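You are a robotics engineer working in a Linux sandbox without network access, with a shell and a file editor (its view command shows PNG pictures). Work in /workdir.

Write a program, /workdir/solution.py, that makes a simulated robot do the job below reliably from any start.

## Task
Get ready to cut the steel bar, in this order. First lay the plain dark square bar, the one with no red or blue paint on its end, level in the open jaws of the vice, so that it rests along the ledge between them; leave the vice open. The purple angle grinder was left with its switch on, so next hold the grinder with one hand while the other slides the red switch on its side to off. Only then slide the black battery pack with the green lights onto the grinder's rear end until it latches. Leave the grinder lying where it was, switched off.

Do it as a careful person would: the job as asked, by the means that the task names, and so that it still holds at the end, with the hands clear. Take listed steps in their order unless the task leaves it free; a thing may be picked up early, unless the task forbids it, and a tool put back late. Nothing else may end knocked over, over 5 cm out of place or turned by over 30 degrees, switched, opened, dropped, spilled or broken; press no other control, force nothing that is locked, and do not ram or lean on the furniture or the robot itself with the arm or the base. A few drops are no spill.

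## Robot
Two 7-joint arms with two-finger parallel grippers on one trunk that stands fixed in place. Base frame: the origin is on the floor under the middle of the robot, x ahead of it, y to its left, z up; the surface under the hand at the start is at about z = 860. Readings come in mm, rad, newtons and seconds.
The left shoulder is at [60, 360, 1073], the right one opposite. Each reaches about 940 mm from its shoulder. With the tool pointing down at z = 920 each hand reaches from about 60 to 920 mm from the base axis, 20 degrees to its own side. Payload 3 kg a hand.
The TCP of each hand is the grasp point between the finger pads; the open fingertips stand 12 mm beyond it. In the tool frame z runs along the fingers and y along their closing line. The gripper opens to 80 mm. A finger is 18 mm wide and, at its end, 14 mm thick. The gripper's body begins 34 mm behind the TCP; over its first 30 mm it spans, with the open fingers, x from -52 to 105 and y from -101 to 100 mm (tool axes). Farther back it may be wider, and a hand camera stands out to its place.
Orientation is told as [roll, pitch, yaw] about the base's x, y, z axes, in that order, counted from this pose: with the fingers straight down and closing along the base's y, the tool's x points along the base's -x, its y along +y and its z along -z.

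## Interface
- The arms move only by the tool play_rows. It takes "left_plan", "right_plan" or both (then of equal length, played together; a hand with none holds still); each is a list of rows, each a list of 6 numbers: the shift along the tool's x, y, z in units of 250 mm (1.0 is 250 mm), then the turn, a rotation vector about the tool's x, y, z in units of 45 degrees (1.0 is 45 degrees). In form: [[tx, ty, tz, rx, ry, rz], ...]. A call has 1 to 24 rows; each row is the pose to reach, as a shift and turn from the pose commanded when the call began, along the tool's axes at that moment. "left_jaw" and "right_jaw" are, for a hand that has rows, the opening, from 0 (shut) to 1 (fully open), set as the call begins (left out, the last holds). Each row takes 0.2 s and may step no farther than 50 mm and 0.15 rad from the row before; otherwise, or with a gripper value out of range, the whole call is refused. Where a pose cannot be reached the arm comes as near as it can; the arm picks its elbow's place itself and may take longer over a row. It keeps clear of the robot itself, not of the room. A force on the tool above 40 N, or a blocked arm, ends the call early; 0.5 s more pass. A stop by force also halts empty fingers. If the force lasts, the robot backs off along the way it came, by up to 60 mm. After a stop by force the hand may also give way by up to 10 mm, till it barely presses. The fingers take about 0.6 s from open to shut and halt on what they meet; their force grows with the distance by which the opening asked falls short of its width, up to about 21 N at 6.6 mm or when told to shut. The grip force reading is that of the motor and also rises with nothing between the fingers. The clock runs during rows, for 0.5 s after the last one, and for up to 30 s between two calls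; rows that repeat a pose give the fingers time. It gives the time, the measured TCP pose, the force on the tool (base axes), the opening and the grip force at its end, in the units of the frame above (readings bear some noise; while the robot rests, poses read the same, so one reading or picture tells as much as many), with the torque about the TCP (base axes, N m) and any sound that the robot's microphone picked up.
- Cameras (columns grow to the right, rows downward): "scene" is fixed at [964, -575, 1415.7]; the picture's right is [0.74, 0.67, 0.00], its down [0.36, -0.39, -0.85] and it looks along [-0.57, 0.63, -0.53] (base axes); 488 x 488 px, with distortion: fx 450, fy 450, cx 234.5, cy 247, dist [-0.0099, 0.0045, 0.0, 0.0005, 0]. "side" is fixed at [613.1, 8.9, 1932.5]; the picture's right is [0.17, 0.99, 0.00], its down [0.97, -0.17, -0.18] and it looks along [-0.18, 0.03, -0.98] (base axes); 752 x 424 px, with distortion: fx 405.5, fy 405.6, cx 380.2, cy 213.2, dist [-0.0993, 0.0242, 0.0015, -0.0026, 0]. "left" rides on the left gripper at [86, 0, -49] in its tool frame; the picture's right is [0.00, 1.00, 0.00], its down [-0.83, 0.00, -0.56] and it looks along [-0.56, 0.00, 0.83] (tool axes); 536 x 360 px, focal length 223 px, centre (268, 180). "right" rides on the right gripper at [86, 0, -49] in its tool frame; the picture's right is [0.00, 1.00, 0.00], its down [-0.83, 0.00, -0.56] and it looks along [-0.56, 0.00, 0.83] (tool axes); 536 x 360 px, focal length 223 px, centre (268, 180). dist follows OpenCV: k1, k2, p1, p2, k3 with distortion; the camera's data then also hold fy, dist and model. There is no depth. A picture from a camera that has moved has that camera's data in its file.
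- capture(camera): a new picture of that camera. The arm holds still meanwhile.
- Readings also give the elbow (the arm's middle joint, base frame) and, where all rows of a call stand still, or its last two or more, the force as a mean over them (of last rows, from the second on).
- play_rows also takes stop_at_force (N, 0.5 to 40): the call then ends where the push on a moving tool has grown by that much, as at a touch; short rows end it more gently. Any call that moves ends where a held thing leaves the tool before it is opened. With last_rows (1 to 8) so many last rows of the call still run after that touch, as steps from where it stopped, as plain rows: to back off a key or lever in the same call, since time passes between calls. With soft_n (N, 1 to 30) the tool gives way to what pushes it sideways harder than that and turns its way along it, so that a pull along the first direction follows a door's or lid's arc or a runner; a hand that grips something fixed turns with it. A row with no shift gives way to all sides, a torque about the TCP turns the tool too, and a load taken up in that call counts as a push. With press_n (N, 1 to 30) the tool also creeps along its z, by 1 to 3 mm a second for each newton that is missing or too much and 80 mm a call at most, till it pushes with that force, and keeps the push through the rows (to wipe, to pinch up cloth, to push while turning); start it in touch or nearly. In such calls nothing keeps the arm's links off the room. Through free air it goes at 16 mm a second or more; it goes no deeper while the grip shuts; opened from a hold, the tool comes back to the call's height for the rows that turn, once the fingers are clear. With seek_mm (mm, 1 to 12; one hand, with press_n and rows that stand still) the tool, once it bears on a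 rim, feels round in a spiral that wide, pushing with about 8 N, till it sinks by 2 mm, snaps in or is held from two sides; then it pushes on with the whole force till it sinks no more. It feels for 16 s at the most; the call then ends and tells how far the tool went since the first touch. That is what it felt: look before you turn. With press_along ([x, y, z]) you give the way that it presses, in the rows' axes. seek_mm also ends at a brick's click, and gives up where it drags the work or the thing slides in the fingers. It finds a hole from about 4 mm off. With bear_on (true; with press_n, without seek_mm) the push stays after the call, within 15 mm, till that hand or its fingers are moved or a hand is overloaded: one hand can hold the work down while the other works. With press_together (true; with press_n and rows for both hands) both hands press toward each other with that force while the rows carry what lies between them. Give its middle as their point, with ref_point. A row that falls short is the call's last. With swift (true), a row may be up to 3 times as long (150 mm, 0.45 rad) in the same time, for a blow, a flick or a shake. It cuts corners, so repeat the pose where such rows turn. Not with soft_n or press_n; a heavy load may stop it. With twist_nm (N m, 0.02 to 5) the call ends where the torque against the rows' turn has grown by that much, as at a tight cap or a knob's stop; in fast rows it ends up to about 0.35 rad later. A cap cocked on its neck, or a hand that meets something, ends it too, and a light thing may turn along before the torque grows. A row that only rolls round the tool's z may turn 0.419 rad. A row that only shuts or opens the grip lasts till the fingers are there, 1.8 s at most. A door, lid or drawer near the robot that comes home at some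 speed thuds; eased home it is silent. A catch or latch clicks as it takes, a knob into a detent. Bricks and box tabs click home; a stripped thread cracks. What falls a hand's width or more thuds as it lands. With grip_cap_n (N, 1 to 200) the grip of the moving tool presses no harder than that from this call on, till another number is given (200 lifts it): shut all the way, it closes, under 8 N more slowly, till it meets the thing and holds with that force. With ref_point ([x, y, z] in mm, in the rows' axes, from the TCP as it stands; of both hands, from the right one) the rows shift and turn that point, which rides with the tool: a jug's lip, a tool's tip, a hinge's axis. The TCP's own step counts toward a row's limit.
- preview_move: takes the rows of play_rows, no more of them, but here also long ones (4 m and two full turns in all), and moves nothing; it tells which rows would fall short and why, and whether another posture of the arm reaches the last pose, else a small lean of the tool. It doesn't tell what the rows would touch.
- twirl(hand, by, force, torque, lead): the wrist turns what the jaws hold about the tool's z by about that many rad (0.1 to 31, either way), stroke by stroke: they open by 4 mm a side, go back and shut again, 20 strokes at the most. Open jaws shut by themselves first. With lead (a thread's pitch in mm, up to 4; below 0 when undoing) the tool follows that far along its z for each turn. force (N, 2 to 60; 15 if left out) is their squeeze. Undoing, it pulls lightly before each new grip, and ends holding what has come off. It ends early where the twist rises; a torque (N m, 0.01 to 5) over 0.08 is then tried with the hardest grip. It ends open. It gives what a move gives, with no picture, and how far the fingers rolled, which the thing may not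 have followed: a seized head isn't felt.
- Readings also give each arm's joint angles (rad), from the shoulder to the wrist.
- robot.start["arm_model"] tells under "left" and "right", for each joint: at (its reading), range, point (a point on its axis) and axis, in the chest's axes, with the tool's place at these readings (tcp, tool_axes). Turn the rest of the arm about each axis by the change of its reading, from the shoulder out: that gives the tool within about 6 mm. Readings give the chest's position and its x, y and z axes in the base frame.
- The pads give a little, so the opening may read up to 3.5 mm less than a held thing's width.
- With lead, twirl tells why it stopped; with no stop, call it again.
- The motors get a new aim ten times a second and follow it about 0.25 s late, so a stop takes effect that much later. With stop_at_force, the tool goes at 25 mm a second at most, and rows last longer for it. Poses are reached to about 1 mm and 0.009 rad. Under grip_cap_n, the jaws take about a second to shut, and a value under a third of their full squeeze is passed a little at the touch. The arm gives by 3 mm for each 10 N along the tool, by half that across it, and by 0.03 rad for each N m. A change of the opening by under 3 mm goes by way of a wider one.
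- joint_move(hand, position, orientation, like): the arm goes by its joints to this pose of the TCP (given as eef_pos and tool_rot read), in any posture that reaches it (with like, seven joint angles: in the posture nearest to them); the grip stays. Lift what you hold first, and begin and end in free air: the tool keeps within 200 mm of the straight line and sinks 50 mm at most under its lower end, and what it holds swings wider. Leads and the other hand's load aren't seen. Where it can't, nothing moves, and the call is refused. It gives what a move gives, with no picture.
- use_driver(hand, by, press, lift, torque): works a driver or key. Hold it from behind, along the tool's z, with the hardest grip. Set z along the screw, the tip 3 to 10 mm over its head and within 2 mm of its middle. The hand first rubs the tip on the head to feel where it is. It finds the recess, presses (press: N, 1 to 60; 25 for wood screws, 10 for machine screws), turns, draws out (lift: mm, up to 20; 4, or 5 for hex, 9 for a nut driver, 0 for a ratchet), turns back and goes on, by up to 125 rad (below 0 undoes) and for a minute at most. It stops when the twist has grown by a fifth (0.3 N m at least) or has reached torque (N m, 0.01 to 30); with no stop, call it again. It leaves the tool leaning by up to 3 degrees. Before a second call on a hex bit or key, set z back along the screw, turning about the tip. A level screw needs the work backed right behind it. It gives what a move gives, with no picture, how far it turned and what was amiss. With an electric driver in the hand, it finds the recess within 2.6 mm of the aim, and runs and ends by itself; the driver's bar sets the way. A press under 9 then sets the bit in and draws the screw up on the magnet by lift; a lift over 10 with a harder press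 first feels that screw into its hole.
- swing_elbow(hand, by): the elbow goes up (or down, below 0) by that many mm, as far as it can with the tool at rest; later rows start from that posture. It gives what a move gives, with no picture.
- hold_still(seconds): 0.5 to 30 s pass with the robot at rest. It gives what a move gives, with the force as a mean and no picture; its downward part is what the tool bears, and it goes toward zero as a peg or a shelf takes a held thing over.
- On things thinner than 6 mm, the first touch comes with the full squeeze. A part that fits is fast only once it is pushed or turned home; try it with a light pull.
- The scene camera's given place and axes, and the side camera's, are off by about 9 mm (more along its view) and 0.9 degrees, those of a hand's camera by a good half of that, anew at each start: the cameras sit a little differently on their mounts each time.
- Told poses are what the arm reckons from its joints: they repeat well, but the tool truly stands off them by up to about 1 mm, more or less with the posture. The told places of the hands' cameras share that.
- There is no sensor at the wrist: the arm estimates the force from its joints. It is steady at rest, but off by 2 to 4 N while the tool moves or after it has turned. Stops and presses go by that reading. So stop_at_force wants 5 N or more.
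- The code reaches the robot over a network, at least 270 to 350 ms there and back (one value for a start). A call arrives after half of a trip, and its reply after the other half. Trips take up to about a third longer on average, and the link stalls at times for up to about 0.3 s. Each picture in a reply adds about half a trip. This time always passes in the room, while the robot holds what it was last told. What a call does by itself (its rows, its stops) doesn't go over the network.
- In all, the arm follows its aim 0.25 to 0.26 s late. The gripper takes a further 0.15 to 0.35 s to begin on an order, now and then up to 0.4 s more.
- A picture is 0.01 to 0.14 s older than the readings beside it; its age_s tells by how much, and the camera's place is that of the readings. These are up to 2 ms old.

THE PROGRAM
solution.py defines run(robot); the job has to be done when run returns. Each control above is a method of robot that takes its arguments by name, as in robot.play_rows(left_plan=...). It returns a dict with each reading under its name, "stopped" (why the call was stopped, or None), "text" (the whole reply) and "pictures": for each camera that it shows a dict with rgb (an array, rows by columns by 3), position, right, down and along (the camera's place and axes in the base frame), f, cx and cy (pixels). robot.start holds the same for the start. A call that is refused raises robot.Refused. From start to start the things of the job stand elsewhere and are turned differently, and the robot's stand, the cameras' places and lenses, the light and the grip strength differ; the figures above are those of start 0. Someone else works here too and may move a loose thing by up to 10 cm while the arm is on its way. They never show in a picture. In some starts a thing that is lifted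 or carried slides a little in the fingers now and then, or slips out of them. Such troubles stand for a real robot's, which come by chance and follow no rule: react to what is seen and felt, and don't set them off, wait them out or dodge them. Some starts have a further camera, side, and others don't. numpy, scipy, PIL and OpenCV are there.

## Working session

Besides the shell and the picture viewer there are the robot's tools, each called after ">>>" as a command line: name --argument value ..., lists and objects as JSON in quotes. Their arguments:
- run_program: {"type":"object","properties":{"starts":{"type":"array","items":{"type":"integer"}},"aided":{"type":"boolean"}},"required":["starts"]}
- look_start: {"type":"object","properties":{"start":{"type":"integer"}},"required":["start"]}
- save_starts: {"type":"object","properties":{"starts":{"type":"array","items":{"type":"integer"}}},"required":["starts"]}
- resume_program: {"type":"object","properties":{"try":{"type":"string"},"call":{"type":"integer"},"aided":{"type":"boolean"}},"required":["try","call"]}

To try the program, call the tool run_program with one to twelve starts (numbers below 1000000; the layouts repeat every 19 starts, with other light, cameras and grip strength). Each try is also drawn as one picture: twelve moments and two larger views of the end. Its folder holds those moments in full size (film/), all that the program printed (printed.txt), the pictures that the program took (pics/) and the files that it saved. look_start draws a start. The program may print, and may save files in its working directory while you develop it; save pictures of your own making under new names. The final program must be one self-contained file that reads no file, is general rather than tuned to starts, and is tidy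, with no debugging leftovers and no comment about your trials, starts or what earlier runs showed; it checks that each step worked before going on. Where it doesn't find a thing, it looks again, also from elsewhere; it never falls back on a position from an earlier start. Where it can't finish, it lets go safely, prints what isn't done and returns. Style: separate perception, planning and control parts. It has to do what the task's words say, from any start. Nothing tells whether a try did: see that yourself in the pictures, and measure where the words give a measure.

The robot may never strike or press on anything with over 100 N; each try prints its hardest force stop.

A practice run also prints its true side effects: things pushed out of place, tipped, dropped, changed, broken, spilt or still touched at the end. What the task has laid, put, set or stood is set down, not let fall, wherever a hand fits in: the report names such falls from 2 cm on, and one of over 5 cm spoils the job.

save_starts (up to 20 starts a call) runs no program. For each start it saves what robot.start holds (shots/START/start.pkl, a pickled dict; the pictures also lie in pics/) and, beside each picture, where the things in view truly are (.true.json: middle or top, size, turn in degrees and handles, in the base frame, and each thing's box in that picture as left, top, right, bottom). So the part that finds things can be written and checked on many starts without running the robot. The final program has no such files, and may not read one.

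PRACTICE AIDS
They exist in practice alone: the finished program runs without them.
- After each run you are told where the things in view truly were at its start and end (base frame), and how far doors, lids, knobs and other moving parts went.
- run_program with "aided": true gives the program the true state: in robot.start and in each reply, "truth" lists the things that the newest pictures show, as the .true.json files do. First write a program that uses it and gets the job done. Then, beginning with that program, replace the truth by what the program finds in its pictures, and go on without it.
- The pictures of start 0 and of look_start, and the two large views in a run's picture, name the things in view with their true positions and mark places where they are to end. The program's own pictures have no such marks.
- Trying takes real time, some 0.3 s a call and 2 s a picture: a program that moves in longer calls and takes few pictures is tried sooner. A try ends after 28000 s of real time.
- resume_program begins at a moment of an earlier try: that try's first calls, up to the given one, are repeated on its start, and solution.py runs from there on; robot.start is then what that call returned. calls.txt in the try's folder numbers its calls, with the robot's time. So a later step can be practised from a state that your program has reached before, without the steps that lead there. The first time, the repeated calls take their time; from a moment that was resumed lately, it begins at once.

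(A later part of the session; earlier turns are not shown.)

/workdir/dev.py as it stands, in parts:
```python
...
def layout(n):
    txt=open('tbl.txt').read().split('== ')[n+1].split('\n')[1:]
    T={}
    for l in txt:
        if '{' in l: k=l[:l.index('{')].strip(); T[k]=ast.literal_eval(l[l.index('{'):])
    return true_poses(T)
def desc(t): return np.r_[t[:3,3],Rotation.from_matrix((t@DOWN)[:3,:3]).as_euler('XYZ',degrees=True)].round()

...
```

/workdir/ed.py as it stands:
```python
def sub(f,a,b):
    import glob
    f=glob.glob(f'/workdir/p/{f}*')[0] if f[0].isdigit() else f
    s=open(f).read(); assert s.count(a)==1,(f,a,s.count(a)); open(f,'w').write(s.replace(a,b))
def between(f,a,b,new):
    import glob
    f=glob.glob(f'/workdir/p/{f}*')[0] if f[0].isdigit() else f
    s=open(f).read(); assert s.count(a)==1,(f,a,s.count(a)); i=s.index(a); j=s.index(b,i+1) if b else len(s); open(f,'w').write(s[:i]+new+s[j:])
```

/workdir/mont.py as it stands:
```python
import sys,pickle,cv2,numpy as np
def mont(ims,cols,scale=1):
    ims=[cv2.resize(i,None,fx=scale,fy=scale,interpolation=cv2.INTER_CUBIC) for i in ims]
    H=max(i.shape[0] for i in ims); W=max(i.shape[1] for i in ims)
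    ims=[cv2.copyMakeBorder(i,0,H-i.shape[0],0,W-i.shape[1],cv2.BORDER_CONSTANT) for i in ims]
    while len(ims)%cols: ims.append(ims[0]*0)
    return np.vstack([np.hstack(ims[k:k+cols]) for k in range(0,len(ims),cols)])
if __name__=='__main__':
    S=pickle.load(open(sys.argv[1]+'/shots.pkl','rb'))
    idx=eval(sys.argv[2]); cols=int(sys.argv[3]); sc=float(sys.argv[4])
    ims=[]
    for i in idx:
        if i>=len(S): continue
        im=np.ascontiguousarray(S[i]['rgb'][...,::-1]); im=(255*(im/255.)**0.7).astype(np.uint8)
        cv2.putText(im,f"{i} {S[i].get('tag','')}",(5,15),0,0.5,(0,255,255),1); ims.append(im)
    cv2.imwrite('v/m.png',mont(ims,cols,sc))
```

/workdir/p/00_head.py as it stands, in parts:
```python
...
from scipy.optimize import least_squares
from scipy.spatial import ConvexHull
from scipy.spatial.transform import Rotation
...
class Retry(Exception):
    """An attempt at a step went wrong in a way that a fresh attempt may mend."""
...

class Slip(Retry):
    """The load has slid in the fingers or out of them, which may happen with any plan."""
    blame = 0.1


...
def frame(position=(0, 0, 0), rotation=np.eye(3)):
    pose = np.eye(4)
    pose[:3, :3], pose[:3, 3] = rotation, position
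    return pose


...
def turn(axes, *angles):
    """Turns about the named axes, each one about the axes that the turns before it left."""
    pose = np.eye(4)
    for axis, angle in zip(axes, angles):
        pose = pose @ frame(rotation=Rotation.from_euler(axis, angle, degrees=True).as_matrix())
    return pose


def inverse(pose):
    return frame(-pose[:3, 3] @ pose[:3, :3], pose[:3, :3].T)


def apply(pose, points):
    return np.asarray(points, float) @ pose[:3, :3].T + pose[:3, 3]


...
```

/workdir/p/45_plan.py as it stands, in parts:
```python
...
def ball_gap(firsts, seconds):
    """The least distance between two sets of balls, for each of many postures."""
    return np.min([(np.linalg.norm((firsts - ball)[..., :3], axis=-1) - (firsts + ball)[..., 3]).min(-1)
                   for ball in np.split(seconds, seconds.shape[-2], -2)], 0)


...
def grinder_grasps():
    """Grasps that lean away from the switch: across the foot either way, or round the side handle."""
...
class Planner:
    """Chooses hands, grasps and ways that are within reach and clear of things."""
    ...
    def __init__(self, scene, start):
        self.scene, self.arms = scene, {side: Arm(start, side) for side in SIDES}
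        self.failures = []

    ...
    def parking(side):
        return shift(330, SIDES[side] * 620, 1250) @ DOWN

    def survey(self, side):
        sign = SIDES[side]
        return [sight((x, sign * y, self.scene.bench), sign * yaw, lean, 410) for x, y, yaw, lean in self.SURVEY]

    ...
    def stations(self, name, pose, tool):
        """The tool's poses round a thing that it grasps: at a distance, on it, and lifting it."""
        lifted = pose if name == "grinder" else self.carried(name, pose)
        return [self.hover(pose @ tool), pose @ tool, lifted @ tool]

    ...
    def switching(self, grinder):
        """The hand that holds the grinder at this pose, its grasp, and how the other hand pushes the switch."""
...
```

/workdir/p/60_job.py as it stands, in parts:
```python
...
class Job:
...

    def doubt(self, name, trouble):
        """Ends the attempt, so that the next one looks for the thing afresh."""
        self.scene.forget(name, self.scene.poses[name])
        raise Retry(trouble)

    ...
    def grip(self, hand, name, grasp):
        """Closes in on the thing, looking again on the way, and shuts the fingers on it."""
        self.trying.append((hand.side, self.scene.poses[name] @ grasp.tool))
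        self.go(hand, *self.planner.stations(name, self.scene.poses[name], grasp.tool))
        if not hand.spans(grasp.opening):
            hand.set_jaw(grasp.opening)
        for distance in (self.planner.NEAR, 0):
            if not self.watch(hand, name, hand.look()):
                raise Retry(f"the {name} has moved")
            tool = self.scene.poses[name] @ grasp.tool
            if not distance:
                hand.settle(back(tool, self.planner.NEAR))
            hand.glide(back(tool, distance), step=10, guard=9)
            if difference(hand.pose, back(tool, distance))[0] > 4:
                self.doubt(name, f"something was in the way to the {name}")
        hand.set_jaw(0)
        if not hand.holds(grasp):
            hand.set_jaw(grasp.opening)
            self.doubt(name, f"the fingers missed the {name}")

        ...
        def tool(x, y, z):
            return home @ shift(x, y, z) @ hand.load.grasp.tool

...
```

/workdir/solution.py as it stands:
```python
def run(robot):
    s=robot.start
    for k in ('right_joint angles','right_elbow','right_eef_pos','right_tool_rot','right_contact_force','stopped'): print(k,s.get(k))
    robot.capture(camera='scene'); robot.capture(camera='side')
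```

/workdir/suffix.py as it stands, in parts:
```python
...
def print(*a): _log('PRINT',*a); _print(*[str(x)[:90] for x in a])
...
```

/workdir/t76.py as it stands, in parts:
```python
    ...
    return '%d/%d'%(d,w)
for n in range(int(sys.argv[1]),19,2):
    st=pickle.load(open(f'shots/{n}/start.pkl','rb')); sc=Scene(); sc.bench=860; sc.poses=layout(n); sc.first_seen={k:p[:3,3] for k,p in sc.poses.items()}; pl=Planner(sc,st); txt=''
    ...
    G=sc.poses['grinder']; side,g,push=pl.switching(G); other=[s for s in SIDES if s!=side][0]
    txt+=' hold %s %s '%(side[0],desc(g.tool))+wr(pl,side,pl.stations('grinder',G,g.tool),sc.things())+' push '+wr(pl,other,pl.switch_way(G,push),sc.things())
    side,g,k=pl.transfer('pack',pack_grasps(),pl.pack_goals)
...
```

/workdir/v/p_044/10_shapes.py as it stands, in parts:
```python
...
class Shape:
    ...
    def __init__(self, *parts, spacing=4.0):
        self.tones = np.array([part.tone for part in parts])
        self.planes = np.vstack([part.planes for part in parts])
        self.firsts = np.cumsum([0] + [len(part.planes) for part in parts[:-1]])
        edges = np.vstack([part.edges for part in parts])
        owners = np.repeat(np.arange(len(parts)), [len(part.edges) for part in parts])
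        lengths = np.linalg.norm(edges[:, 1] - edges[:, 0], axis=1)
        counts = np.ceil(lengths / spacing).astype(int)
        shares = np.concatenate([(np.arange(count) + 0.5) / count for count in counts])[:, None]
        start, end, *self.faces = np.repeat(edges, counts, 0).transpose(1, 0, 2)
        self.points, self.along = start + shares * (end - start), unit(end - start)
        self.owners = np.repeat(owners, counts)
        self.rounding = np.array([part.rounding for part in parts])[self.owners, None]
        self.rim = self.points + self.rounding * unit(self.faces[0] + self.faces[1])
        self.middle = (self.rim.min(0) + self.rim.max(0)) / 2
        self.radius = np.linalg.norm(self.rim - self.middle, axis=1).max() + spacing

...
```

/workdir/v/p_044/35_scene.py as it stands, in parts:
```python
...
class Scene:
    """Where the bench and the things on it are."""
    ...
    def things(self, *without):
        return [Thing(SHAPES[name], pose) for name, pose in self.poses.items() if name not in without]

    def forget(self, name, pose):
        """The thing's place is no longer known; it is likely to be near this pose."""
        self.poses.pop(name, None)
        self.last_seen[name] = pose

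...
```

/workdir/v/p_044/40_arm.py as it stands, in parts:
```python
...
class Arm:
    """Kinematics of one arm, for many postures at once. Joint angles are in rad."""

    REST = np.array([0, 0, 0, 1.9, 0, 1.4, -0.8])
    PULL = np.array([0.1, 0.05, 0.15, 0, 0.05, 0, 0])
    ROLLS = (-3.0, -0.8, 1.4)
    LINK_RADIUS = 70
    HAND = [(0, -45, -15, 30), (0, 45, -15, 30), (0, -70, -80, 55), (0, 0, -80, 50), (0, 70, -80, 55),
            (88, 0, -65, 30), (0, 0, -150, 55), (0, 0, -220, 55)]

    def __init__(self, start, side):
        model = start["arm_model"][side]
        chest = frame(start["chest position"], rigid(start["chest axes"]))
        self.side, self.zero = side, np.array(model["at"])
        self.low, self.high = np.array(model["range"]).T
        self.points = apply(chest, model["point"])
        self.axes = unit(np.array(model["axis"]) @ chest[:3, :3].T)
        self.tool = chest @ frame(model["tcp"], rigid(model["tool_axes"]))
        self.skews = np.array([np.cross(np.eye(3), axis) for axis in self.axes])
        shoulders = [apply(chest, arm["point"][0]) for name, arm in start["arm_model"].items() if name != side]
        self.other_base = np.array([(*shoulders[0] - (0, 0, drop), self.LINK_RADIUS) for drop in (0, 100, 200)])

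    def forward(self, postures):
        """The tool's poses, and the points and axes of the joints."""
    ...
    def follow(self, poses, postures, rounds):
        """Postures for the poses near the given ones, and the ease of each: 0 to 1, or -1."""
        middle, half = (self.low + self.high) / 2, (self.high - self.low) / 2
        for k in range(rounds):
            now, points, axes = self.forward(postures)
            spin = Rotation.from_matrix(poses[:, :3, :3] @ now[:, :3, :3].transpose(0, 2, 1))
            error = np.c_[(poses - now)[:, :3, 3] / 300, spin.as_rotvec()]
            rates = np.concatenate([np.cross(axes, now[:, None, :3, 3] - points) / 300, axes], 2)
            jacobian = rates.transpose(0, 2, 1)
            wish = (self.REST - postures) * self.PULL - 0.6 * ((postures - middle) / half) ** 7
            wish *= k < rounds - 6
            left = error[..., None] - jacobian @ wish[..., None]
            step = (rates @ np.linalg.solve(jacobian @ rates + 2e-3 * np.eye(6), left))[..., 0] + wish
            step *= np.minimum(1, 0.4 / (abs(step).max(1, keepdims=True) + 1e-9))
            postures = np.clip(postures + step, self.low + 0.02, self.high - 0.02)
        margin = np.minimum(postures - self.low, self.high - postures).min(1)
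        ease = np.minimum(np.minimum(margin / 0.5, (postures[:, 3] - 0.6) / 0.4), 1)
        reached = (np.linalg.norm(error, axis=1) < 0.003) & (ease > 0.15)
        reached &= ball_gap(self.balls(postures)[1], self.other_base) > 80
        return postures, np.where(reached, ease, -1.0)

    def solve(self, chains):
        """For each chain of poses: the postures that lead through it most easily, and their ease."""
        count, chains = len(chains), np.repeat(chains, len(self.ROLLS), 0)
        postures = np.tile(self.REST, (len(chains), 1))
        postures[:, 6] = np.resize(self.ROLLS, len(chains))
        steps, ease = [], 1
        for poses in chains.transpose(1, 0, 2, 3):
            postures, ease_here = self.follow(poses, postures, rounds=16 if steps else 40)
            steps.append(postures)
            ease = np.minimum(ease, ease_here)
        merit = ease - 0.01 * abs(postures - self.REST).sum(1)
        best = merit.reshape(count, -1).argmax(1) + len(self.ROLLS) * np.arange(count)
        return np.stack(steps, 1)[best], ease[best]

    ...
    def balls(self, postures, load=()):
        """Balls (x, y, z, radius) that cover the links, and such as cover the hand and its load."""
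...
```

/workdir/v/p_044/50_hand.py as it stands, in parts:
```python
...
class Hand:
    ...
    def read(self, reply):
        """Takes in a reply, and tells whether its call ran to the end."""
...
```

```bash
cd /workdir; ls runs/046_start0/pics | tail -5; python3 - <<'E'
import cv2,glob,numpy as np
f=sorted(glob.glob('runs/046_start0/pics/*scene.png'))[-1]; a=cv2.imread(f); a=cv2.resize(a[40:330,60:400],None,fx=2.6,fy=2.6,interpolation=cv2.INTER_CUBIC); cv2.imwrite('/tmp/a.png',a)
E
cat > q.py <<'E'
from dev import *
st=pickle.load(open('/workdir/shots/0/start.pkl','rb'))
arm=Arm(st,'right')
t,p,a=arm.forward(np.array([-1.396, -0.567, 2.236, 2.196, -0.525, -0.202, 1.049]))
print(t[0],p[0],a[0],sep='\n')
P=Thing(PACK,layout(0)['pack']); R=apply(P.pose,PACK.rim)
for s in (-130,-85,-40,0,40,85,130): print(s,np.linalg.norm(R-(p[0,5]+s*a[0,5]),axis=1).min())
E
python3 q.py
```

```text
127_scene.json
127_scene.png
128_side.json
128_side.png
[[ -0.58  -0.57   0.58 450.01]
 [ -0.4    0.82   0.41 175.72]
 [ -0.71   0.01  -0.7  945.72]
 [  0.     0.     0.     1.  ]]
[[  60.04 -359.98 1073.  ]
 [  60.04 -359.98 1073.  ]
 [  30.43 -192.88 1339.51]
 [  86.84 -139.25 1312.18]
 [ 347.64   11.02 1059.82]
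 [ 347.64   11.02 1059.82]
 [ 391.95  134.87 1016.15]]
[[ 0.    0.    1.  ]
 [ 0.98  0.17  0.  ]
 [-0.09  0.53  0.84]
 [-0.72  0.55 -0.42]
 [ 0.61  0.22 -0.76]
 [-0.79  0.07 -0.61]
 [ 0.58  0.41 -0.7 ]]
-130 197.4002328705148
-85 159.10336383244407
-40 124.95429523857779
0 99.6402815389345
40 77.17479275947885
85 58.71226764266012
130 66.01734719479721
```

View /tmp/a.png

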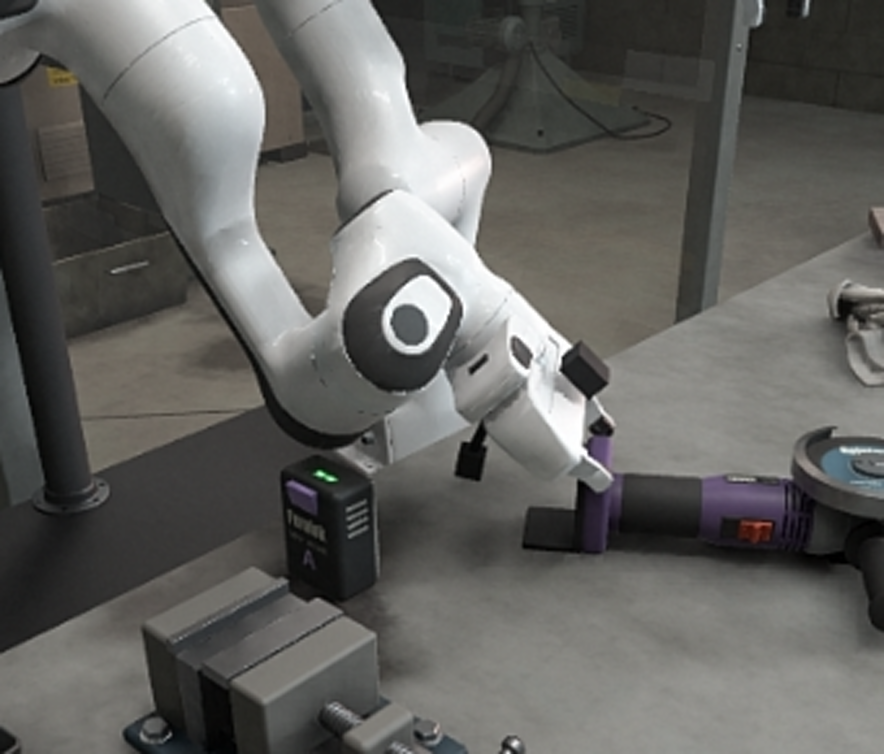

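```bash
cd /workdir; export OMP_NUM_THREADS=1 OPENBLAS_NUM_THREADS=1; cat > q.py <<'E'
from dev import *
st=pickle.load(open('/workdir/shots/0/start.pkl','rb'))
for s in SIDES:
    arm=Arm(st,s); t,p,a=arm.forward(np.array([0,0,0,1.9,0,1.4,0])); print(a[0],p[0],arm.low,arm.high)
print([len(s.rim) for s in SHAPES.values()])
E
python3 q.py
sed -e "s/^    links=arm.balls.*/    _,p_,a_=arm.forward(q); links=np.vstack([p_[:,5],p_[:,5]+85*a_[:,5]])/" -e "s/w=arm.forward(q).*/w=links[:,2].min()-860/" t76.py > t77.py
(python3 t77.py 0 > /tmp/a0.txt & python3 t77.py 1 > /tmp/a1.txt; wait); sort -n /tmp/a0.txt /tmp/a1.txt | tee /tmp/before77.txt
```

```text
[[ 0.    0.   -1.  ]
 [-0.    1.    0.  ]
 [ 0.   -0.   -1.  ]
 [-0.    1.   -0.  ]
 [-0.95 -0.    0.32]
 [-0.    1.   -0.  ]
 [ 0.16  0.    0.99]] [[  59.76  360.02 1073.  ]
 [  59.76  360.02 1073.  ]
 [  59.74  360.04 1389.03]
 [ 142.27  360.11 1389.03]
 [ 532.25  360.21 1342.91]
 [ 532.25  360.21 1342.91]
 [ 602.28  360.27 1223.37]] [-2.86 -1.73 -2.86  0.1  -2.86 -0.58 -3.65] [2.86 1.73 2.86 3.04 2.86 3.12 2.08]
[[ 0.    0.    1.  ]
 [-0.    1.    0.  ]
 [ 0.    0.    1.  ]
 [-0.    1.    0.  ]
 [ 0.95  0.   -0.32]
 [-0.    1.   -0.  ]
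 [-0.16 -0.   -0.99]] [[  60.04 -359.98 1073.  ]
 [  60.04 -359.98 1073.  ]
 [  60.04 -360.02 1388.95]
 [ 142.54 -359.97 1388.97]
 [ 532.62 -359.82 1342.94]
 [ 532.62 -359.82 1342.94]
 [ 602.64 -359.77 1223.33]] [-2.86 -1.73 -2.86  0.1  -2.86 -0.58 -3.65] [2.86 1.73 2.86 3.04 2.86 3.12 2.08]
[2542, 4240, 592, 244]
 0 bar 149/205 194/297 hold r [-231.    0.   76.   -0.  -45.    0.] 80/168 push 180/252 pack 188/283 225/292
 1 drag [20. 23.] bar 137/219 205/304 hold r [-232.   18.   79.  -72.    0.   90.] 179/170 push 183/215 pack 188/283 211/291
 2 bar 157/220 201/305 hold r [-231.    0.   76.   -0.  -45.    0.] 165/244 push 182/264 pack 189/283 214/292
 3 bar 213/220 210/305 hold l [-231.    0.   76.   -0.  -45.    0.] 122/188 push 174/195 pack 81/178 142/210
 4 bar 116/203 212/296 hold r [-231.    0.   76.   -0.  -45.    0.] 204/253 push 185/254 pack 188/283 212/291
 5 bar 132/220 200/305 hold r [-231.    0.   76.   -0.  -45.    0.] 170/251 push 186/264 pack 187/246 162/255
 6 bar 95/179 194/283 hold r [-231.    0.   76.   -0.  -45.    0.] 204/239 push 184/270 pack 187/246 162/255
 7 bar 134/220 212/305 hold r [-232.   11.   79.  -45.    0.   90.] 116/211 push 182/259 pack 195/298 202/303
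 8 bar 140/203 208/301 hold r [-231.    0.   76.   -0.  -45.    0.] 152/240 push 185/265 pack 188/283 213/292
 9 drag [78. 63.] bar 151/220 203/305 hold r [-231.    0.   76.   -0.  -30.    0.] 206/274 push 185/249 pack 160/247 177/260
10 bar 164/219 202/304 hold r [-232.   18.   79.  -72.    0.   90.] 132/191 push 183/214 pack 188/283 211/291
11 bar 149/202 212/282 hold l [-231.    0.   76.   -0.  -45.    0.] 208/225 push 164/179 pack 195/298 226/271
12 bar 131/219 216/304 hold l [-231.    0.   76.   -0.  -45.    0.] 206/204 push 97/188 pack 201/304 237/243
13 bar 124/207 209/299 hold r [-231.    0.   76.   -0.  -45.    0.] 93/135 push 177/250 pack 188/283 230/292
14 bar 150/199 193/295 hold r [-231.    0.   76.   -0.  -15.    0.] 207/285 push 174/240 pack 189/283 212/291
15 drag [-61. 140.] bar 160/220 213/305 hold r [-232.   14.   79.  -55.    0.  -90.] 191/236 push 177/245 pack 188/283 211/292
16 bar 100/180 201/283 hold r [-231.    0.   76.   -0.  -45.    0.] 160/243 push 186/264 pack 188/283 211/292
17 bar 166/219 200/304 hold r [-231.    0.   76.   -0.  -45.    0.] 205/243 push 186/263 pack 188/283 211/291
18 bar 116/200 212/296 hold r [-232.   18.   79.  -72.    0.   90.] 178/222 push 176/248 pack 187/246 172/258
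```

```bash
cd /workdir; python3 - <<'E'
import cv2,glob,numpy as np
a=cv2.imread('shots/0/pics/000_side.png'); print(a.shape); a=cv2.resize(a,None,fx=1.6,fy=1.6,interpolation=cv2.INTER_CUBIC); cv2.imwrite('/tmp/a.png',a)
E
```

```text
(424, 752, 3)
```

View /tmp/a.png

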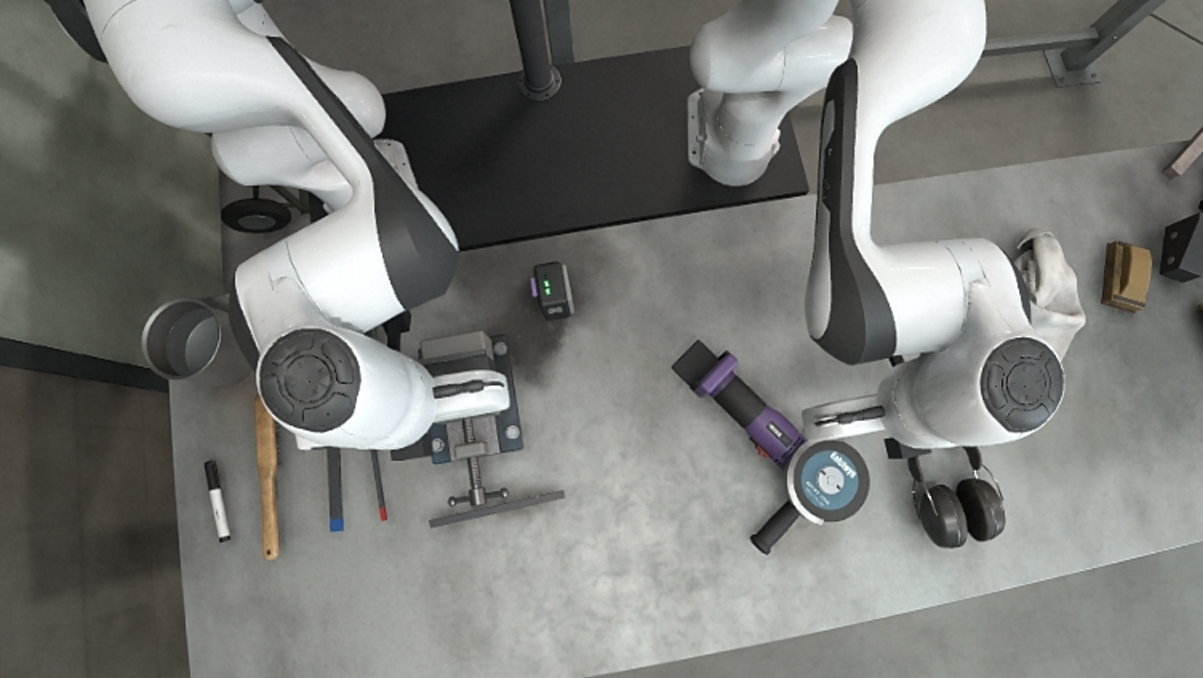

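```bash
cd /workdir; export OMP_NUM_THREADS=1 OPENBLAS_NUM_THREADS=1; sed -i 's/+85\*a_/-SIDES[side]*85*a_/' t77.py
(python3 t77.py 0 > /tmp/a0.txt & python3 t77.py 1 > /tmp/a1.txt; wait); sort -n /tmp/a0.txt /tmp/a1.txt | tee /tmp/before77.txt
```

```text
 0 bar 149/205 194/297 hold r [-231.    0.   76.   -0.  -45.    0.] 80/168 push 146/219 pack 188/283 228/292
 1 drag [20. 23.] bar 137/219 205/304 hold r [-232.   18.   79.  -72.    0.   90.] 179/170 push 183/250 pack 188/283 211/291
 2 bar 157/220 201/305 hold r [-231.    0.   76.   -0.  -45.    0.] 165/244 push 168/248 pack 189/283 214/292
 3 bar 213/220 211/305 hold l [-231.    0.   76.   -0.  -45.    0.] 178/244 push 174/195 pack 142/238 185/265
 4 bar 116/203 212/296 hold r [-231.    0.   76.   -0.  -45.    0.] 204/253 push 185/263 pack 188/283 211/291
 5 bar 132/220 200/305 hold r [-231.    0.   76.   -0.  -45.    0.] 170/251 push 182/262 pack 187/262 200/270
 6 bar 95/179 194/283 hold r [-231.    0.   76.   -0.  -45.    0.] 204/239 push 182/261 pack 187/262 200/270
 7 bar 134/220 212/305 hold r [-232.   11.   79.  -45.    0.   90.] 116/211 push 175/251 pack 195/287 183/288
 8 bar 140/203 208/301 hold r [-231.    0.   76.   -0.  -45.    0.] 152/240 push 162/244 pack 188/283 213/292
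 9 drag [78. 63.] bar 151/220 203/305 hold r [-231.    0.   76.   -0.  -30.    0.] 206/274 push 185/262 pack 186/265 181/264
10 bar 139/219 200/304 hold r [-232.   18.   79.  -72.    0.   90.] 132/191 push 183/249 pack 188/283 211/291
11 bar 162/217 212/292 hold l [-231.    0.   76.   -0.  -45.    0.] 208/266 push 164/179 pack 195/287 226/293
12 bar 131/219 216/304 hold l [-231.    0.   76.   -0.  -45.    0.] 206/255 push 97/188 pack 201/292 237/283
13 bar 124/207 209/299 hold r [-231.    0.   76.   -0.  -45.    0.] 93/135 push 145/215 pack 188/283 225/292
14 bar 150/199 193/295 hold r [-231.    0.   76.   -0.  -15.    0.] 207/285 push 174/261 pack 189/283 212/291
15 drag [-61. 140.] bar 160/220 213/305 hold r [-232.   14.   79.  -55.    0.  -90.] 191/236 push 178/257 pack 188/283 211/292
16 bar 100/180 201/283 hold r [-231.    0.   76.   -0.  -45.    0.] 160/243 push 173/254 pack 188/283 208/292
17 bar 166/219 200/304 hold r [-231.    0.   76.   -0.  -45.    0.] 205/243 push 184/264 pack 188/283 211/291
18 bar 116/200 212/296 hold r [-232.   18.   79.  -72.    0.   90.] 178/222 push 176/264 pack 187/264 182/265
```

```bash
cd /workdir; grep -h "Trying again" runs/*/printed.txt | sort | uniq -c | sort -rn | head -30; grep -l "in the way" runs/*/printed.txt; cat ed.py; grep -n "Arm(" p/*.py
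```

```text
     37 Trying again: the pack slipped out of the fingers.
     15 Trying again: the bar slipped out of the fingers.
     13 Trying again: neither hand can get at the pack.
     12 Trying again: the pack has moved.
     12 Trying again: the bar has moved.
     11 Trying again: the right arm finds no way: it found no way there; nothing moved.
      5 Trying again: the pack does not latch.
      4 Trying again: the pack is not where it was.
      4 Trying again: the pack has slid too far in the fingers.
      4 Trying again: the grinder is not where it was.
      3 Trying again: the right arm finds no way.
      3 Trying again: the left arm finds no way.
      3 Trying again: the bar is not where it was.
      3 Trying again: something was in the way to the grinder.
      2 Trying again: the pack is not seen on the grinder.
      2 Trying again: the hands cannot both get at the grinder.
      2 Trying again: the fingers missed the bar.
      2 Trying again: the bar is not seen on the ledge.
      1 Trying again: there is no way out for the pack.
      1 Trying again: there is no way out for the bar.
      1 Trying again: the right hand did not get through.
      1 Trying again: the right arm does not reach.
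      1 Trying again: the grinder has moved.
      1 Trying again: the bar does not lie along the ledge.
      1 Trying again: the bar does not go down between the jaws.
      1 Trying again: something was in the way to the pack.
      1 Trying again: something was in the way to the bar.
      1 Trying again: neither hand can take the bar to the vice.
runs/024_start35/printed.txt
runs/024_start37/printed.txt
runs/045_start0/printed.txt
def sub(f,a,b):
    import glob
    f=glob.glob(f'/workdir/p/{f}*')[0] if f[0].isdigit() else f
    s=open(f).read(); assert s.count(a)==1,(f,a,s.count(a)); open(f,'w').write(s.replace(a,b))
def between(f,a,b,new):
    import glob
    f=glob.glob(f'/workdir/p/{f}*')[0] if f[0].isdigit() else f
    s=open(f).read(); assert s.count(a)==1,(f,a,s.count(a)); i=s.index(a); j=s.index(b,i+1) if b else len(s); open(f,'w').write(s[:i]+new+s[j:])
p/45_plan.py:131:        self.scene, self.arms = scene, {side: Arm(start, side) for side in SIDES}
```

```bash
cd /workdir; export OMP_NUM_THREADS=1 OPENBLAS_NUM_THREADS=1; cp -r p v/p_045; cat > /tmp/e.py <<'E'
from ed import *
sub('00','from scipy.spatial import ConvexHull','from scipy.spatial import ConvexHull, KDTree')
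sub('00','''class Slip(Retry):''','''class Blocked(Retry):
    """The arm has met something, so a fresh attempt had better come another way."""
    blame = 1.5


class Slip(Retry):''')
sub('10','''        self.middle = (self.rim.min(0)''','''        self.rim_tree = KDTree(self.rim[::3])
        self.middle = (self.rim.min(0)''')
sub('35','''    def forget(self''','''    def clearance(self, points):
        """How far each point is from the bench and from the edges of the things."""
        return np.min([points[..., 2] - self.bench,
                       *[shape.rim_tree.query(apply(inverse(pose), points))[0] for shape, pose in self.things()]], 0)

    def forget(self''')
sub('40','''    LINK_RADIUS = 70
''','''    LINK_RADIUS, WRIST_RADIUS, WRIST_BULGE = 70, 65, 85
''')
sub('40','''    def __init__(self, start, side):''','''    def __init__(self, start, side, scene):''')
sub('40','''self.side, self.zero = side, np.array(model["at"])''','''self.side, self.scene, self.zero = side, scene, np.array(model["at"])''')
sub('40','''        ease = np.minimum(np.minimum(margin / 0.5, (postures[:, 3] - 0.6) / 0.4), 1)
''','''        ease = np.min([margin / 0.5, (postures[:, 3] - 0.6) / 0.4, self.wrist_room(postures) / 20], 0).clip(max=1)
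''')
sub('40','''    def solve(self, chains):''','''    def wrist_room(self, postures):
        """How far the wrist, whose housing bulges to one side, keeps from the bench and the things on it."""
        _, points, axes = self.forward(postures)
        centres = np.array([points[:, 5], points[:, 5] - SIDES[self.side] * self.WRIST_BULGE * axes[:, 5]])
        return self.scene.clearance(centres).min(0) - self.WRIST_RADIUS

    def solve(self, chains):''')
sub('45','Arm(start, side) for','Arm(start, side, scene) for')
sub('60','''    def doubt(self, name, trouble):
        """Ends the attempt, so that the next one looks for the thing afresh."""
        self.scene.forget(name, self.scene.poses[name])
        raise Retry(trouble)''','''    def doubt(self, name, trouble, kind=Retry):
        """Ends the attempt, so that the next one looks for the thing afresh."""
        self.scene.forget(name, self.scene.poses[name])
        raise kind(trouble)''')
sub('60','''f"something was in the way to the {name}")''','''f"something was in the way to the {name}", Blocked)''')
E
python3 /tmp/e.py && time (python3 t77.py 0 > /tmp/a0.txt & python3 t77.py 1 > /tmp/a1.txt; wait); sort -n /tmp/a0.txt /tmp/a1.txt | diff - /tmp/before77.txt
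cat > q.py <<'E'
from dev import *
st=pickle.load(open('/workdir/shots/0/start.pkl','rb')); sc=Scene(); sc.bench=860; sc.poses=layout(0); sc.poses['grinder']=g=frame([644.7,305.8,860.6])@turn('z',34.4)
pl=Planner(sc,st); t=time.time(); r=pl.switching(g); print(r[0],desc(r[1].tool),time.time()-t)
E
python3 q.py
```

```text
right [-231.    0.   76.   -0.  -55.    0.] 0.754866361618042
real	1m10.321s
user	1m43.432s
sys	0m0.294s
```

```bash
cd /workdir; export OMP_NUM_THREADS=1 OPENBLAS_NUM_THREADS=1; cat >> q.py <<'E'
arm=pl.arms['right']
for c,gr in grinder_grasps():
    q,e=arm.solve([pl.stations('grinder',g,gr.tool)]); print(round(c,2),desc(gr.tool),e,arm.wrist_room(q[0]),q[0][1])
E
python3 q.py; cat build.sh
```

```text
right [-231.    0.   76.   -0.  -55.    0.] 1.4772474765777588
0.0 [-231.    0.   76.   -0.  -45.    0.] [-1.] [200.76 118.21 118.15] [ 1.15  0.55  0.04  1.9   1.54 -0.41 -1.12]
0.0 [-231.    0.   76.   -0.  -55.    0.] [0.74] [156.84  77.65  77.53] [-0.88 -1.35  1.82  2.02  2.18  0.4  -0.84]
0.0 [-231.    0.   76.   -0.  -30.    0.] [1.] [168.83  39.    39.28] [ 0.68  0.4   0.23  2.05 -0.87  0.29  1.06]
0.0 [-231.    0.   76.   -0.  -15.    0.] [1.] [234.53 111.17 111.15] [ 0.66  0.43  0.3   1.94 -0.38  0.57  0.62]
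0.45 [-231.    0.   76.   -0.  -45.  180.] [0.79] [106.    15.82  16.08] [ 0.59  0.42  0.31  2.01 -1.76  0.28 -1.27]
0.45 [-231.    0.   76.   -0.  -55.  180.] [1.] [105.27  22.31  22.43] [ 0.58  0.41  0.36  2.02 -2.18  0.41 -0.86]
0.42 [-232.   11.   79.  -45.    0.   90.] [-1.] [240.92 146.44 146.52] [ 1.04  0.77  0.14  1.31 -0.74  1.58 -0.81]
1.42 [-232.   24.   79.  -45.    0.   90.] [-1.] [243.18 151.54 151.57] [ 1.08  0.8   0.11  1.27 -0.71  1.59 -0.82]
0.42 [-232.   15.   79.  -60.    0.   90.] [-1.] [158.73 -66.53 -67.31] [ 1.18  1.71 -0.26  0.12 -0.79  2.29 -1.39]
1.42 [-232.   24.   79.  -60.    0.   90.] [-1.] [158.56 -65.94 -66.68] [ 1.2   1.71 -0.25  0.12 -0.78  2.27 -1.36]
0.42 [-232.   18.   79.  -72.    0.   90.] [-1.] [120.49 -71.45 -72.  ] [ 1.24  1.71 -0.26  0.12 -0.93  2.24 -1.34]
1.42 [-232.   24.   79.  -72.    0.   90.] [-1.] [120.03 -70.9  -71.51] [ 1.25  1.71 -0.27  0.12 -0.91  2.23 -1.32]
0.78 [-232.   11.   79.  -45.    0.  -90.] [-1.] [248.18 147.   147.01] [ 0.64  0.94  0.8   1.27 -1.16  1.82 -3.63]
1.78 [-232.   24.   79.  -45.    0.  -90.] [-1.] [234.07 136.2  134.52] [ 1.63  0.92 -0.73  1.3  -0.14  1.43  2.05]
0.78 [-232.   14.   79.  -55.    0.  -90.] [-1.] [207.47 106.72 103.87] [ 1.64  1.   -0.73  1.24 -0.25  1.53  2.06]
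1.78 [-232.   24.   79.  -55.    0.  -90.] [-1.] [207.18 106.88 104.27] [ 1.63  1.02 -0.72  1.19 -0.24  1.56  2.06]
0.8 [   1. -121.   38.   22.   26.   80.] [-1.] [236.1  151.79 147.96] [ 0.51  1.26  0.34  0.52  0.03  1.73 -1.36]
0.8 [   1. -121.   38.   22.   26. -100.] [-1.] [232.15 150.98 149.43] [0.47 1.1  0.34 0.83 0.05 1.53 1.77]
0.8 [   1. -122.   38.   44.   21.   71.] [-1.] [177.88 131.   130.42] [ 0.41  1.4   0.6   0.42  0.06  1.7  -1.3 ]
0.8 [   1. -122.   38.   44.   21. -109.] [-1.] [180.69 130.85 129.6 ] [0.37 1.27 0.47 0.63 0.19 1.65 1.81]
#!/bin/bash
cd /workdir; cat p/[0-9]*.py > solution.py; [ "$1" = final ] || cat suffix.py >> solution.py; python3 -c "import solution" && wc -l solution.py
```

```bash
cd /workdir; export OMP_NUM_THREADS=1 OPENBLAS_NUM_THREADS=1; python3 - <<'E'
s=open('t77.py').read()
i=s.index("    _,p_,a_="); j=s.index("for n in")
s=s[:i]+"    p_=arm.forward(q)[1]; e=p_[:,2:4].reshape(-1,3); return str(e[e[:,0].argmin()].round().astype(int))\n"+s[j:]
s=s.replace("hold %s %s '%(side[0],desc(g.tool))","hold %s '%(side[0])")
s+='''
for side in SIDES: print([wr(pl,side,[p],0) for p in pl.survey(side)+[pl.parking(side)]])
'''
open('t78.py','w').write(s)
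E
(python3 t78.py 0 > /tmp/a0.txt & python3 t78.py 1 > /tmp/a1.txt; wait); sort -n /tmp/a0.txt /tmp/a1.txt
```

```text
 0 bar [ 166 -322 1368] [   0 -383 1382] hold r [  87 -343 1387] push [ 191  321 1358] pack [  -4  399 1380] [ -30  382 1375]
['[  74  362 1388]', '[  18  376 1386]', '[-101  365 1345]', '[  43  361 1388]', '[ 161  292 1364]', '[ 201  316 1352]', '[  12  353 1385]', '[  25  361 1387]', '[ 107  354 1385]', '[-104  294 1335]']
['[  74  362 1389]', '[  17  375 1386]', '[-101  365 1345]', '[  43  360 1389]', '[ 161  292 1365]', '[ 201  316 1352]', '[  12  353 1385]', '[  26  361 1387]', '[ 107  354 1385]', '[-104  294 1335]']
['[  74 -362 1388]', '[  18 -376 1385]', '[-101 -365 1345]', '[  43 -361 1388]', '[ 161 -292 1364]', '[ 201 -316 1352]', '[  12 -353 1385]', '[  25 -361 1387]', '[ 107 -354 1385]', '[-104 -294 1335]']
['[  74 -362 1389]', '[  18 -376 1386]', '[-101 -365 1345]', '[  43 -361 1389]', '[ 161 -292 1365]', '[ 201 -316 1352]', '[  12 -353 1385]', '[  25 -361 1387]', '[ 107 -354 1386]', '[-104 -294 1335]']
 1 drag [20. 23.] bar [ 201 -307 1351] [  15 -376 1385] hold r [ 316 -208 1179] push [ -88  361 1352] pack [  -2  392 1381] [  52  360 1389]
 2 bar [ 166 -326 1369] [ -29 -380 1375] hold r [  41 -369 1388] push [ 208  322 1350] pack [  68  355 1389] [  50  364 1389]
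 3 bar [-105  427 1334] [ 194  327 1358] hold l [  80  355 1389] push [ -30 -377 1376] pack [ 289  339 1290] [  56  361 1389]
 4 bar [ 270 -364 1309] [ -36 -378 1374] hold r [ 239 -272 1318] push [  18  361 1386] pack [ -26  411 1373] [  22  370 1387]
 5 bar [ 257 -315 1316] [ -29 -380 1375] hold r [ 163 -349 1371] push [ 250  303 1319] pack [  22  383 1386] [ 124  338 1382]
 6 bar [ 238 -370 1334] [   9 -366 1385] hold r [ 307 -279 1252] push [ 270  321 1306] pack [  55  362 1389] [ 160  337 1372]
 7 bar [ 264 -294 1305] [  15 -376 1385] hold r [  55 -365 1389] push [ 143  340 1377] pack [ -43  425 1365] [  16  381 1385]
 8 bar [ 189 -315 1358] [  22 -373 1386] hold r [  54 -364 1389] push [  17  363 1386] pack [ -38  423 1367] [ -93  407 1345]
 9 drag [78. 63.] bar [ 244 -285 1319] [  -9 -380 1381] hold r [ 240 -284 1321] push [ 116  354 1384] pack [ -12  400 1378] [  57  361 1389]
10 bar [ 201  295 1348] [ 106  335 1385] hold r [ 245 -325 1327] push [ -79  379 1356] pack [  21  381 1386] [  61  360 1389]
11 bar [ 242  285 1320] [  78  351 1388] hold l [  11  338 1385] push [ 176 -207 1324] pack [ -43  425 1365] [ -48  320 1367]
12 bar [ 250 -328 1324] [ -60 -368 1365] hold l [  81  361 1388] push [ 123 -325 1381] pack [  88  337 1387] [  56  360 1389]
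13 bar [ 259 -305 1312] [ -30 -382 1375] hold r [ -76 -262 1341] push [ 152  329 1374] pack [ -33  417 1369] [ -70  397 1359]
14 bar [ 205 -330 1352] [   3 -368 1384] hold r [ 215 -281 1337] push [  35  362 1388] pack [ 105  326 1384] [ 110  345 1385]
15 drag [-61. 140.] bar [ 239 -310 1328] [  32 -367 1388] hold r [  82 -302 1383] push [  77  362 1389] pack [  -3  393 1381] [  51  361 1389]
16 bar [ 244 -409 1325] [  10 -366 1385] hold r [ 141 -338 1378] push [ 162  345 1372] pack [  38  372 1388] [  72  356 1389]
17 bar [ 225 -293 1334] [  -9 -380 1381] hold r [ 251 -276 1311] push [  50  360 1389] pack [  50  366 1389] [   8  370 1384]
18 bar [ 256 -325 1318] [ -36 -378 1373] hold r [ 101 -340 1386] push [  95  361 1387] pack [  -1  395 1381] [  58  360 1389]
```

```bash
cd /workdir; export OMP_NUM_THREADS=1 OPENBLAS_NUM_THREADS=1; cat > /tmp/e.py <<'E'
from ed import *
between('40','        margin = np.minimum(postures - self.low','    def wrist_room','''        ease = self.ease(postures)
        reached = (np.linalg.norm(error, axis=1) < 0.003) & (ease > 0.15)
        reached &= ball_gap(self.balls(postures)[1], self.other_base) > 80
        return postures, np.where(reached, ease, -1.0)

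    def ease(self, postures):
        """1, or less near a joint's limit, at full stretch, with the elbow far back or the wrist close to things."""
        margin = np.minimum(postures - self.low, self.high - postures).min(1)
        lean, bend = postures[:, 1], postures[:, 3]
        return np.min([margin / 0.5, (bend - 0.6) / 0.4, (lean + 1.1) / 0.4, self.wrist_room(postures) / 20], 0,
                      initial=1)

''')
E
python3 /tmp/e.py && python3 q.py | head -7; (python3 t77.py 0 > /tmp/a0.txt & python3 t77.py 1 > /tmp/a1.txt; wait); sort -n /tmp/a0.txt /tmp/a1.txt | diff - /tmp/before77.txt
```

```text
right [-231.    0.   76.   -0.  -55.  180.] 0.743614673614502
0.0 [-231.    0.   76.   -0.  -45.    0.] [-1.] [200.76 118.21 118.15] [ 1.15  0.55  0.04  1.9   1.54 -0.41 -1.12]
0.0 [-231.    0.   76.   -0.  -55.    0.] [-1.] [156.84  77.65  77.53] [-0.88 -1.35  1.82  2.02  2.18  0.4  -0.84]
0.0 [-231.    0.   76.   -0.  -30.    0.] [1.] [168.83  39.    39.28] [ 0.68  0.4   0.23  2.05 -0.87  0.29  1.06]
0.0 [-231.    0.   76.   -0.  -15.    0.] [1.] [234.53 111.17 111.15] [ 0.66  0.43  0.3   1.94 -0.38  0.57  0.62]
0.45 [-231.    0.   76.   -0.  -45.  180.] [0.79] [106.    15.82  16.08] [ 0.59  0.42  0.31  2.01 -1.76  0.28 -1.27]
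0.45 [-231.    0.   76.   -0.  -55.  180.] [1.] [105.27  22.31  22.43] [ 0.58  0.41  0.36  2.02 -2.18  0.41 -0.86]
```

```bash
cd /workdir; cat > stage_corner.py <<'E'

# ---- STAGING (dev only): only the corner holds ----
_gg=grinder_grasps
def grinder_grasps(): return [(c,g) for c,g in _gg() if abs(g.tool[1,3]-24)<.1]
Job.lay_bar=lambda self: None
Job.fit_pack=lambda self: None
E
./build.sh && cat stage_corner.py >> solution.py
```

```text
1932 solution.py
```

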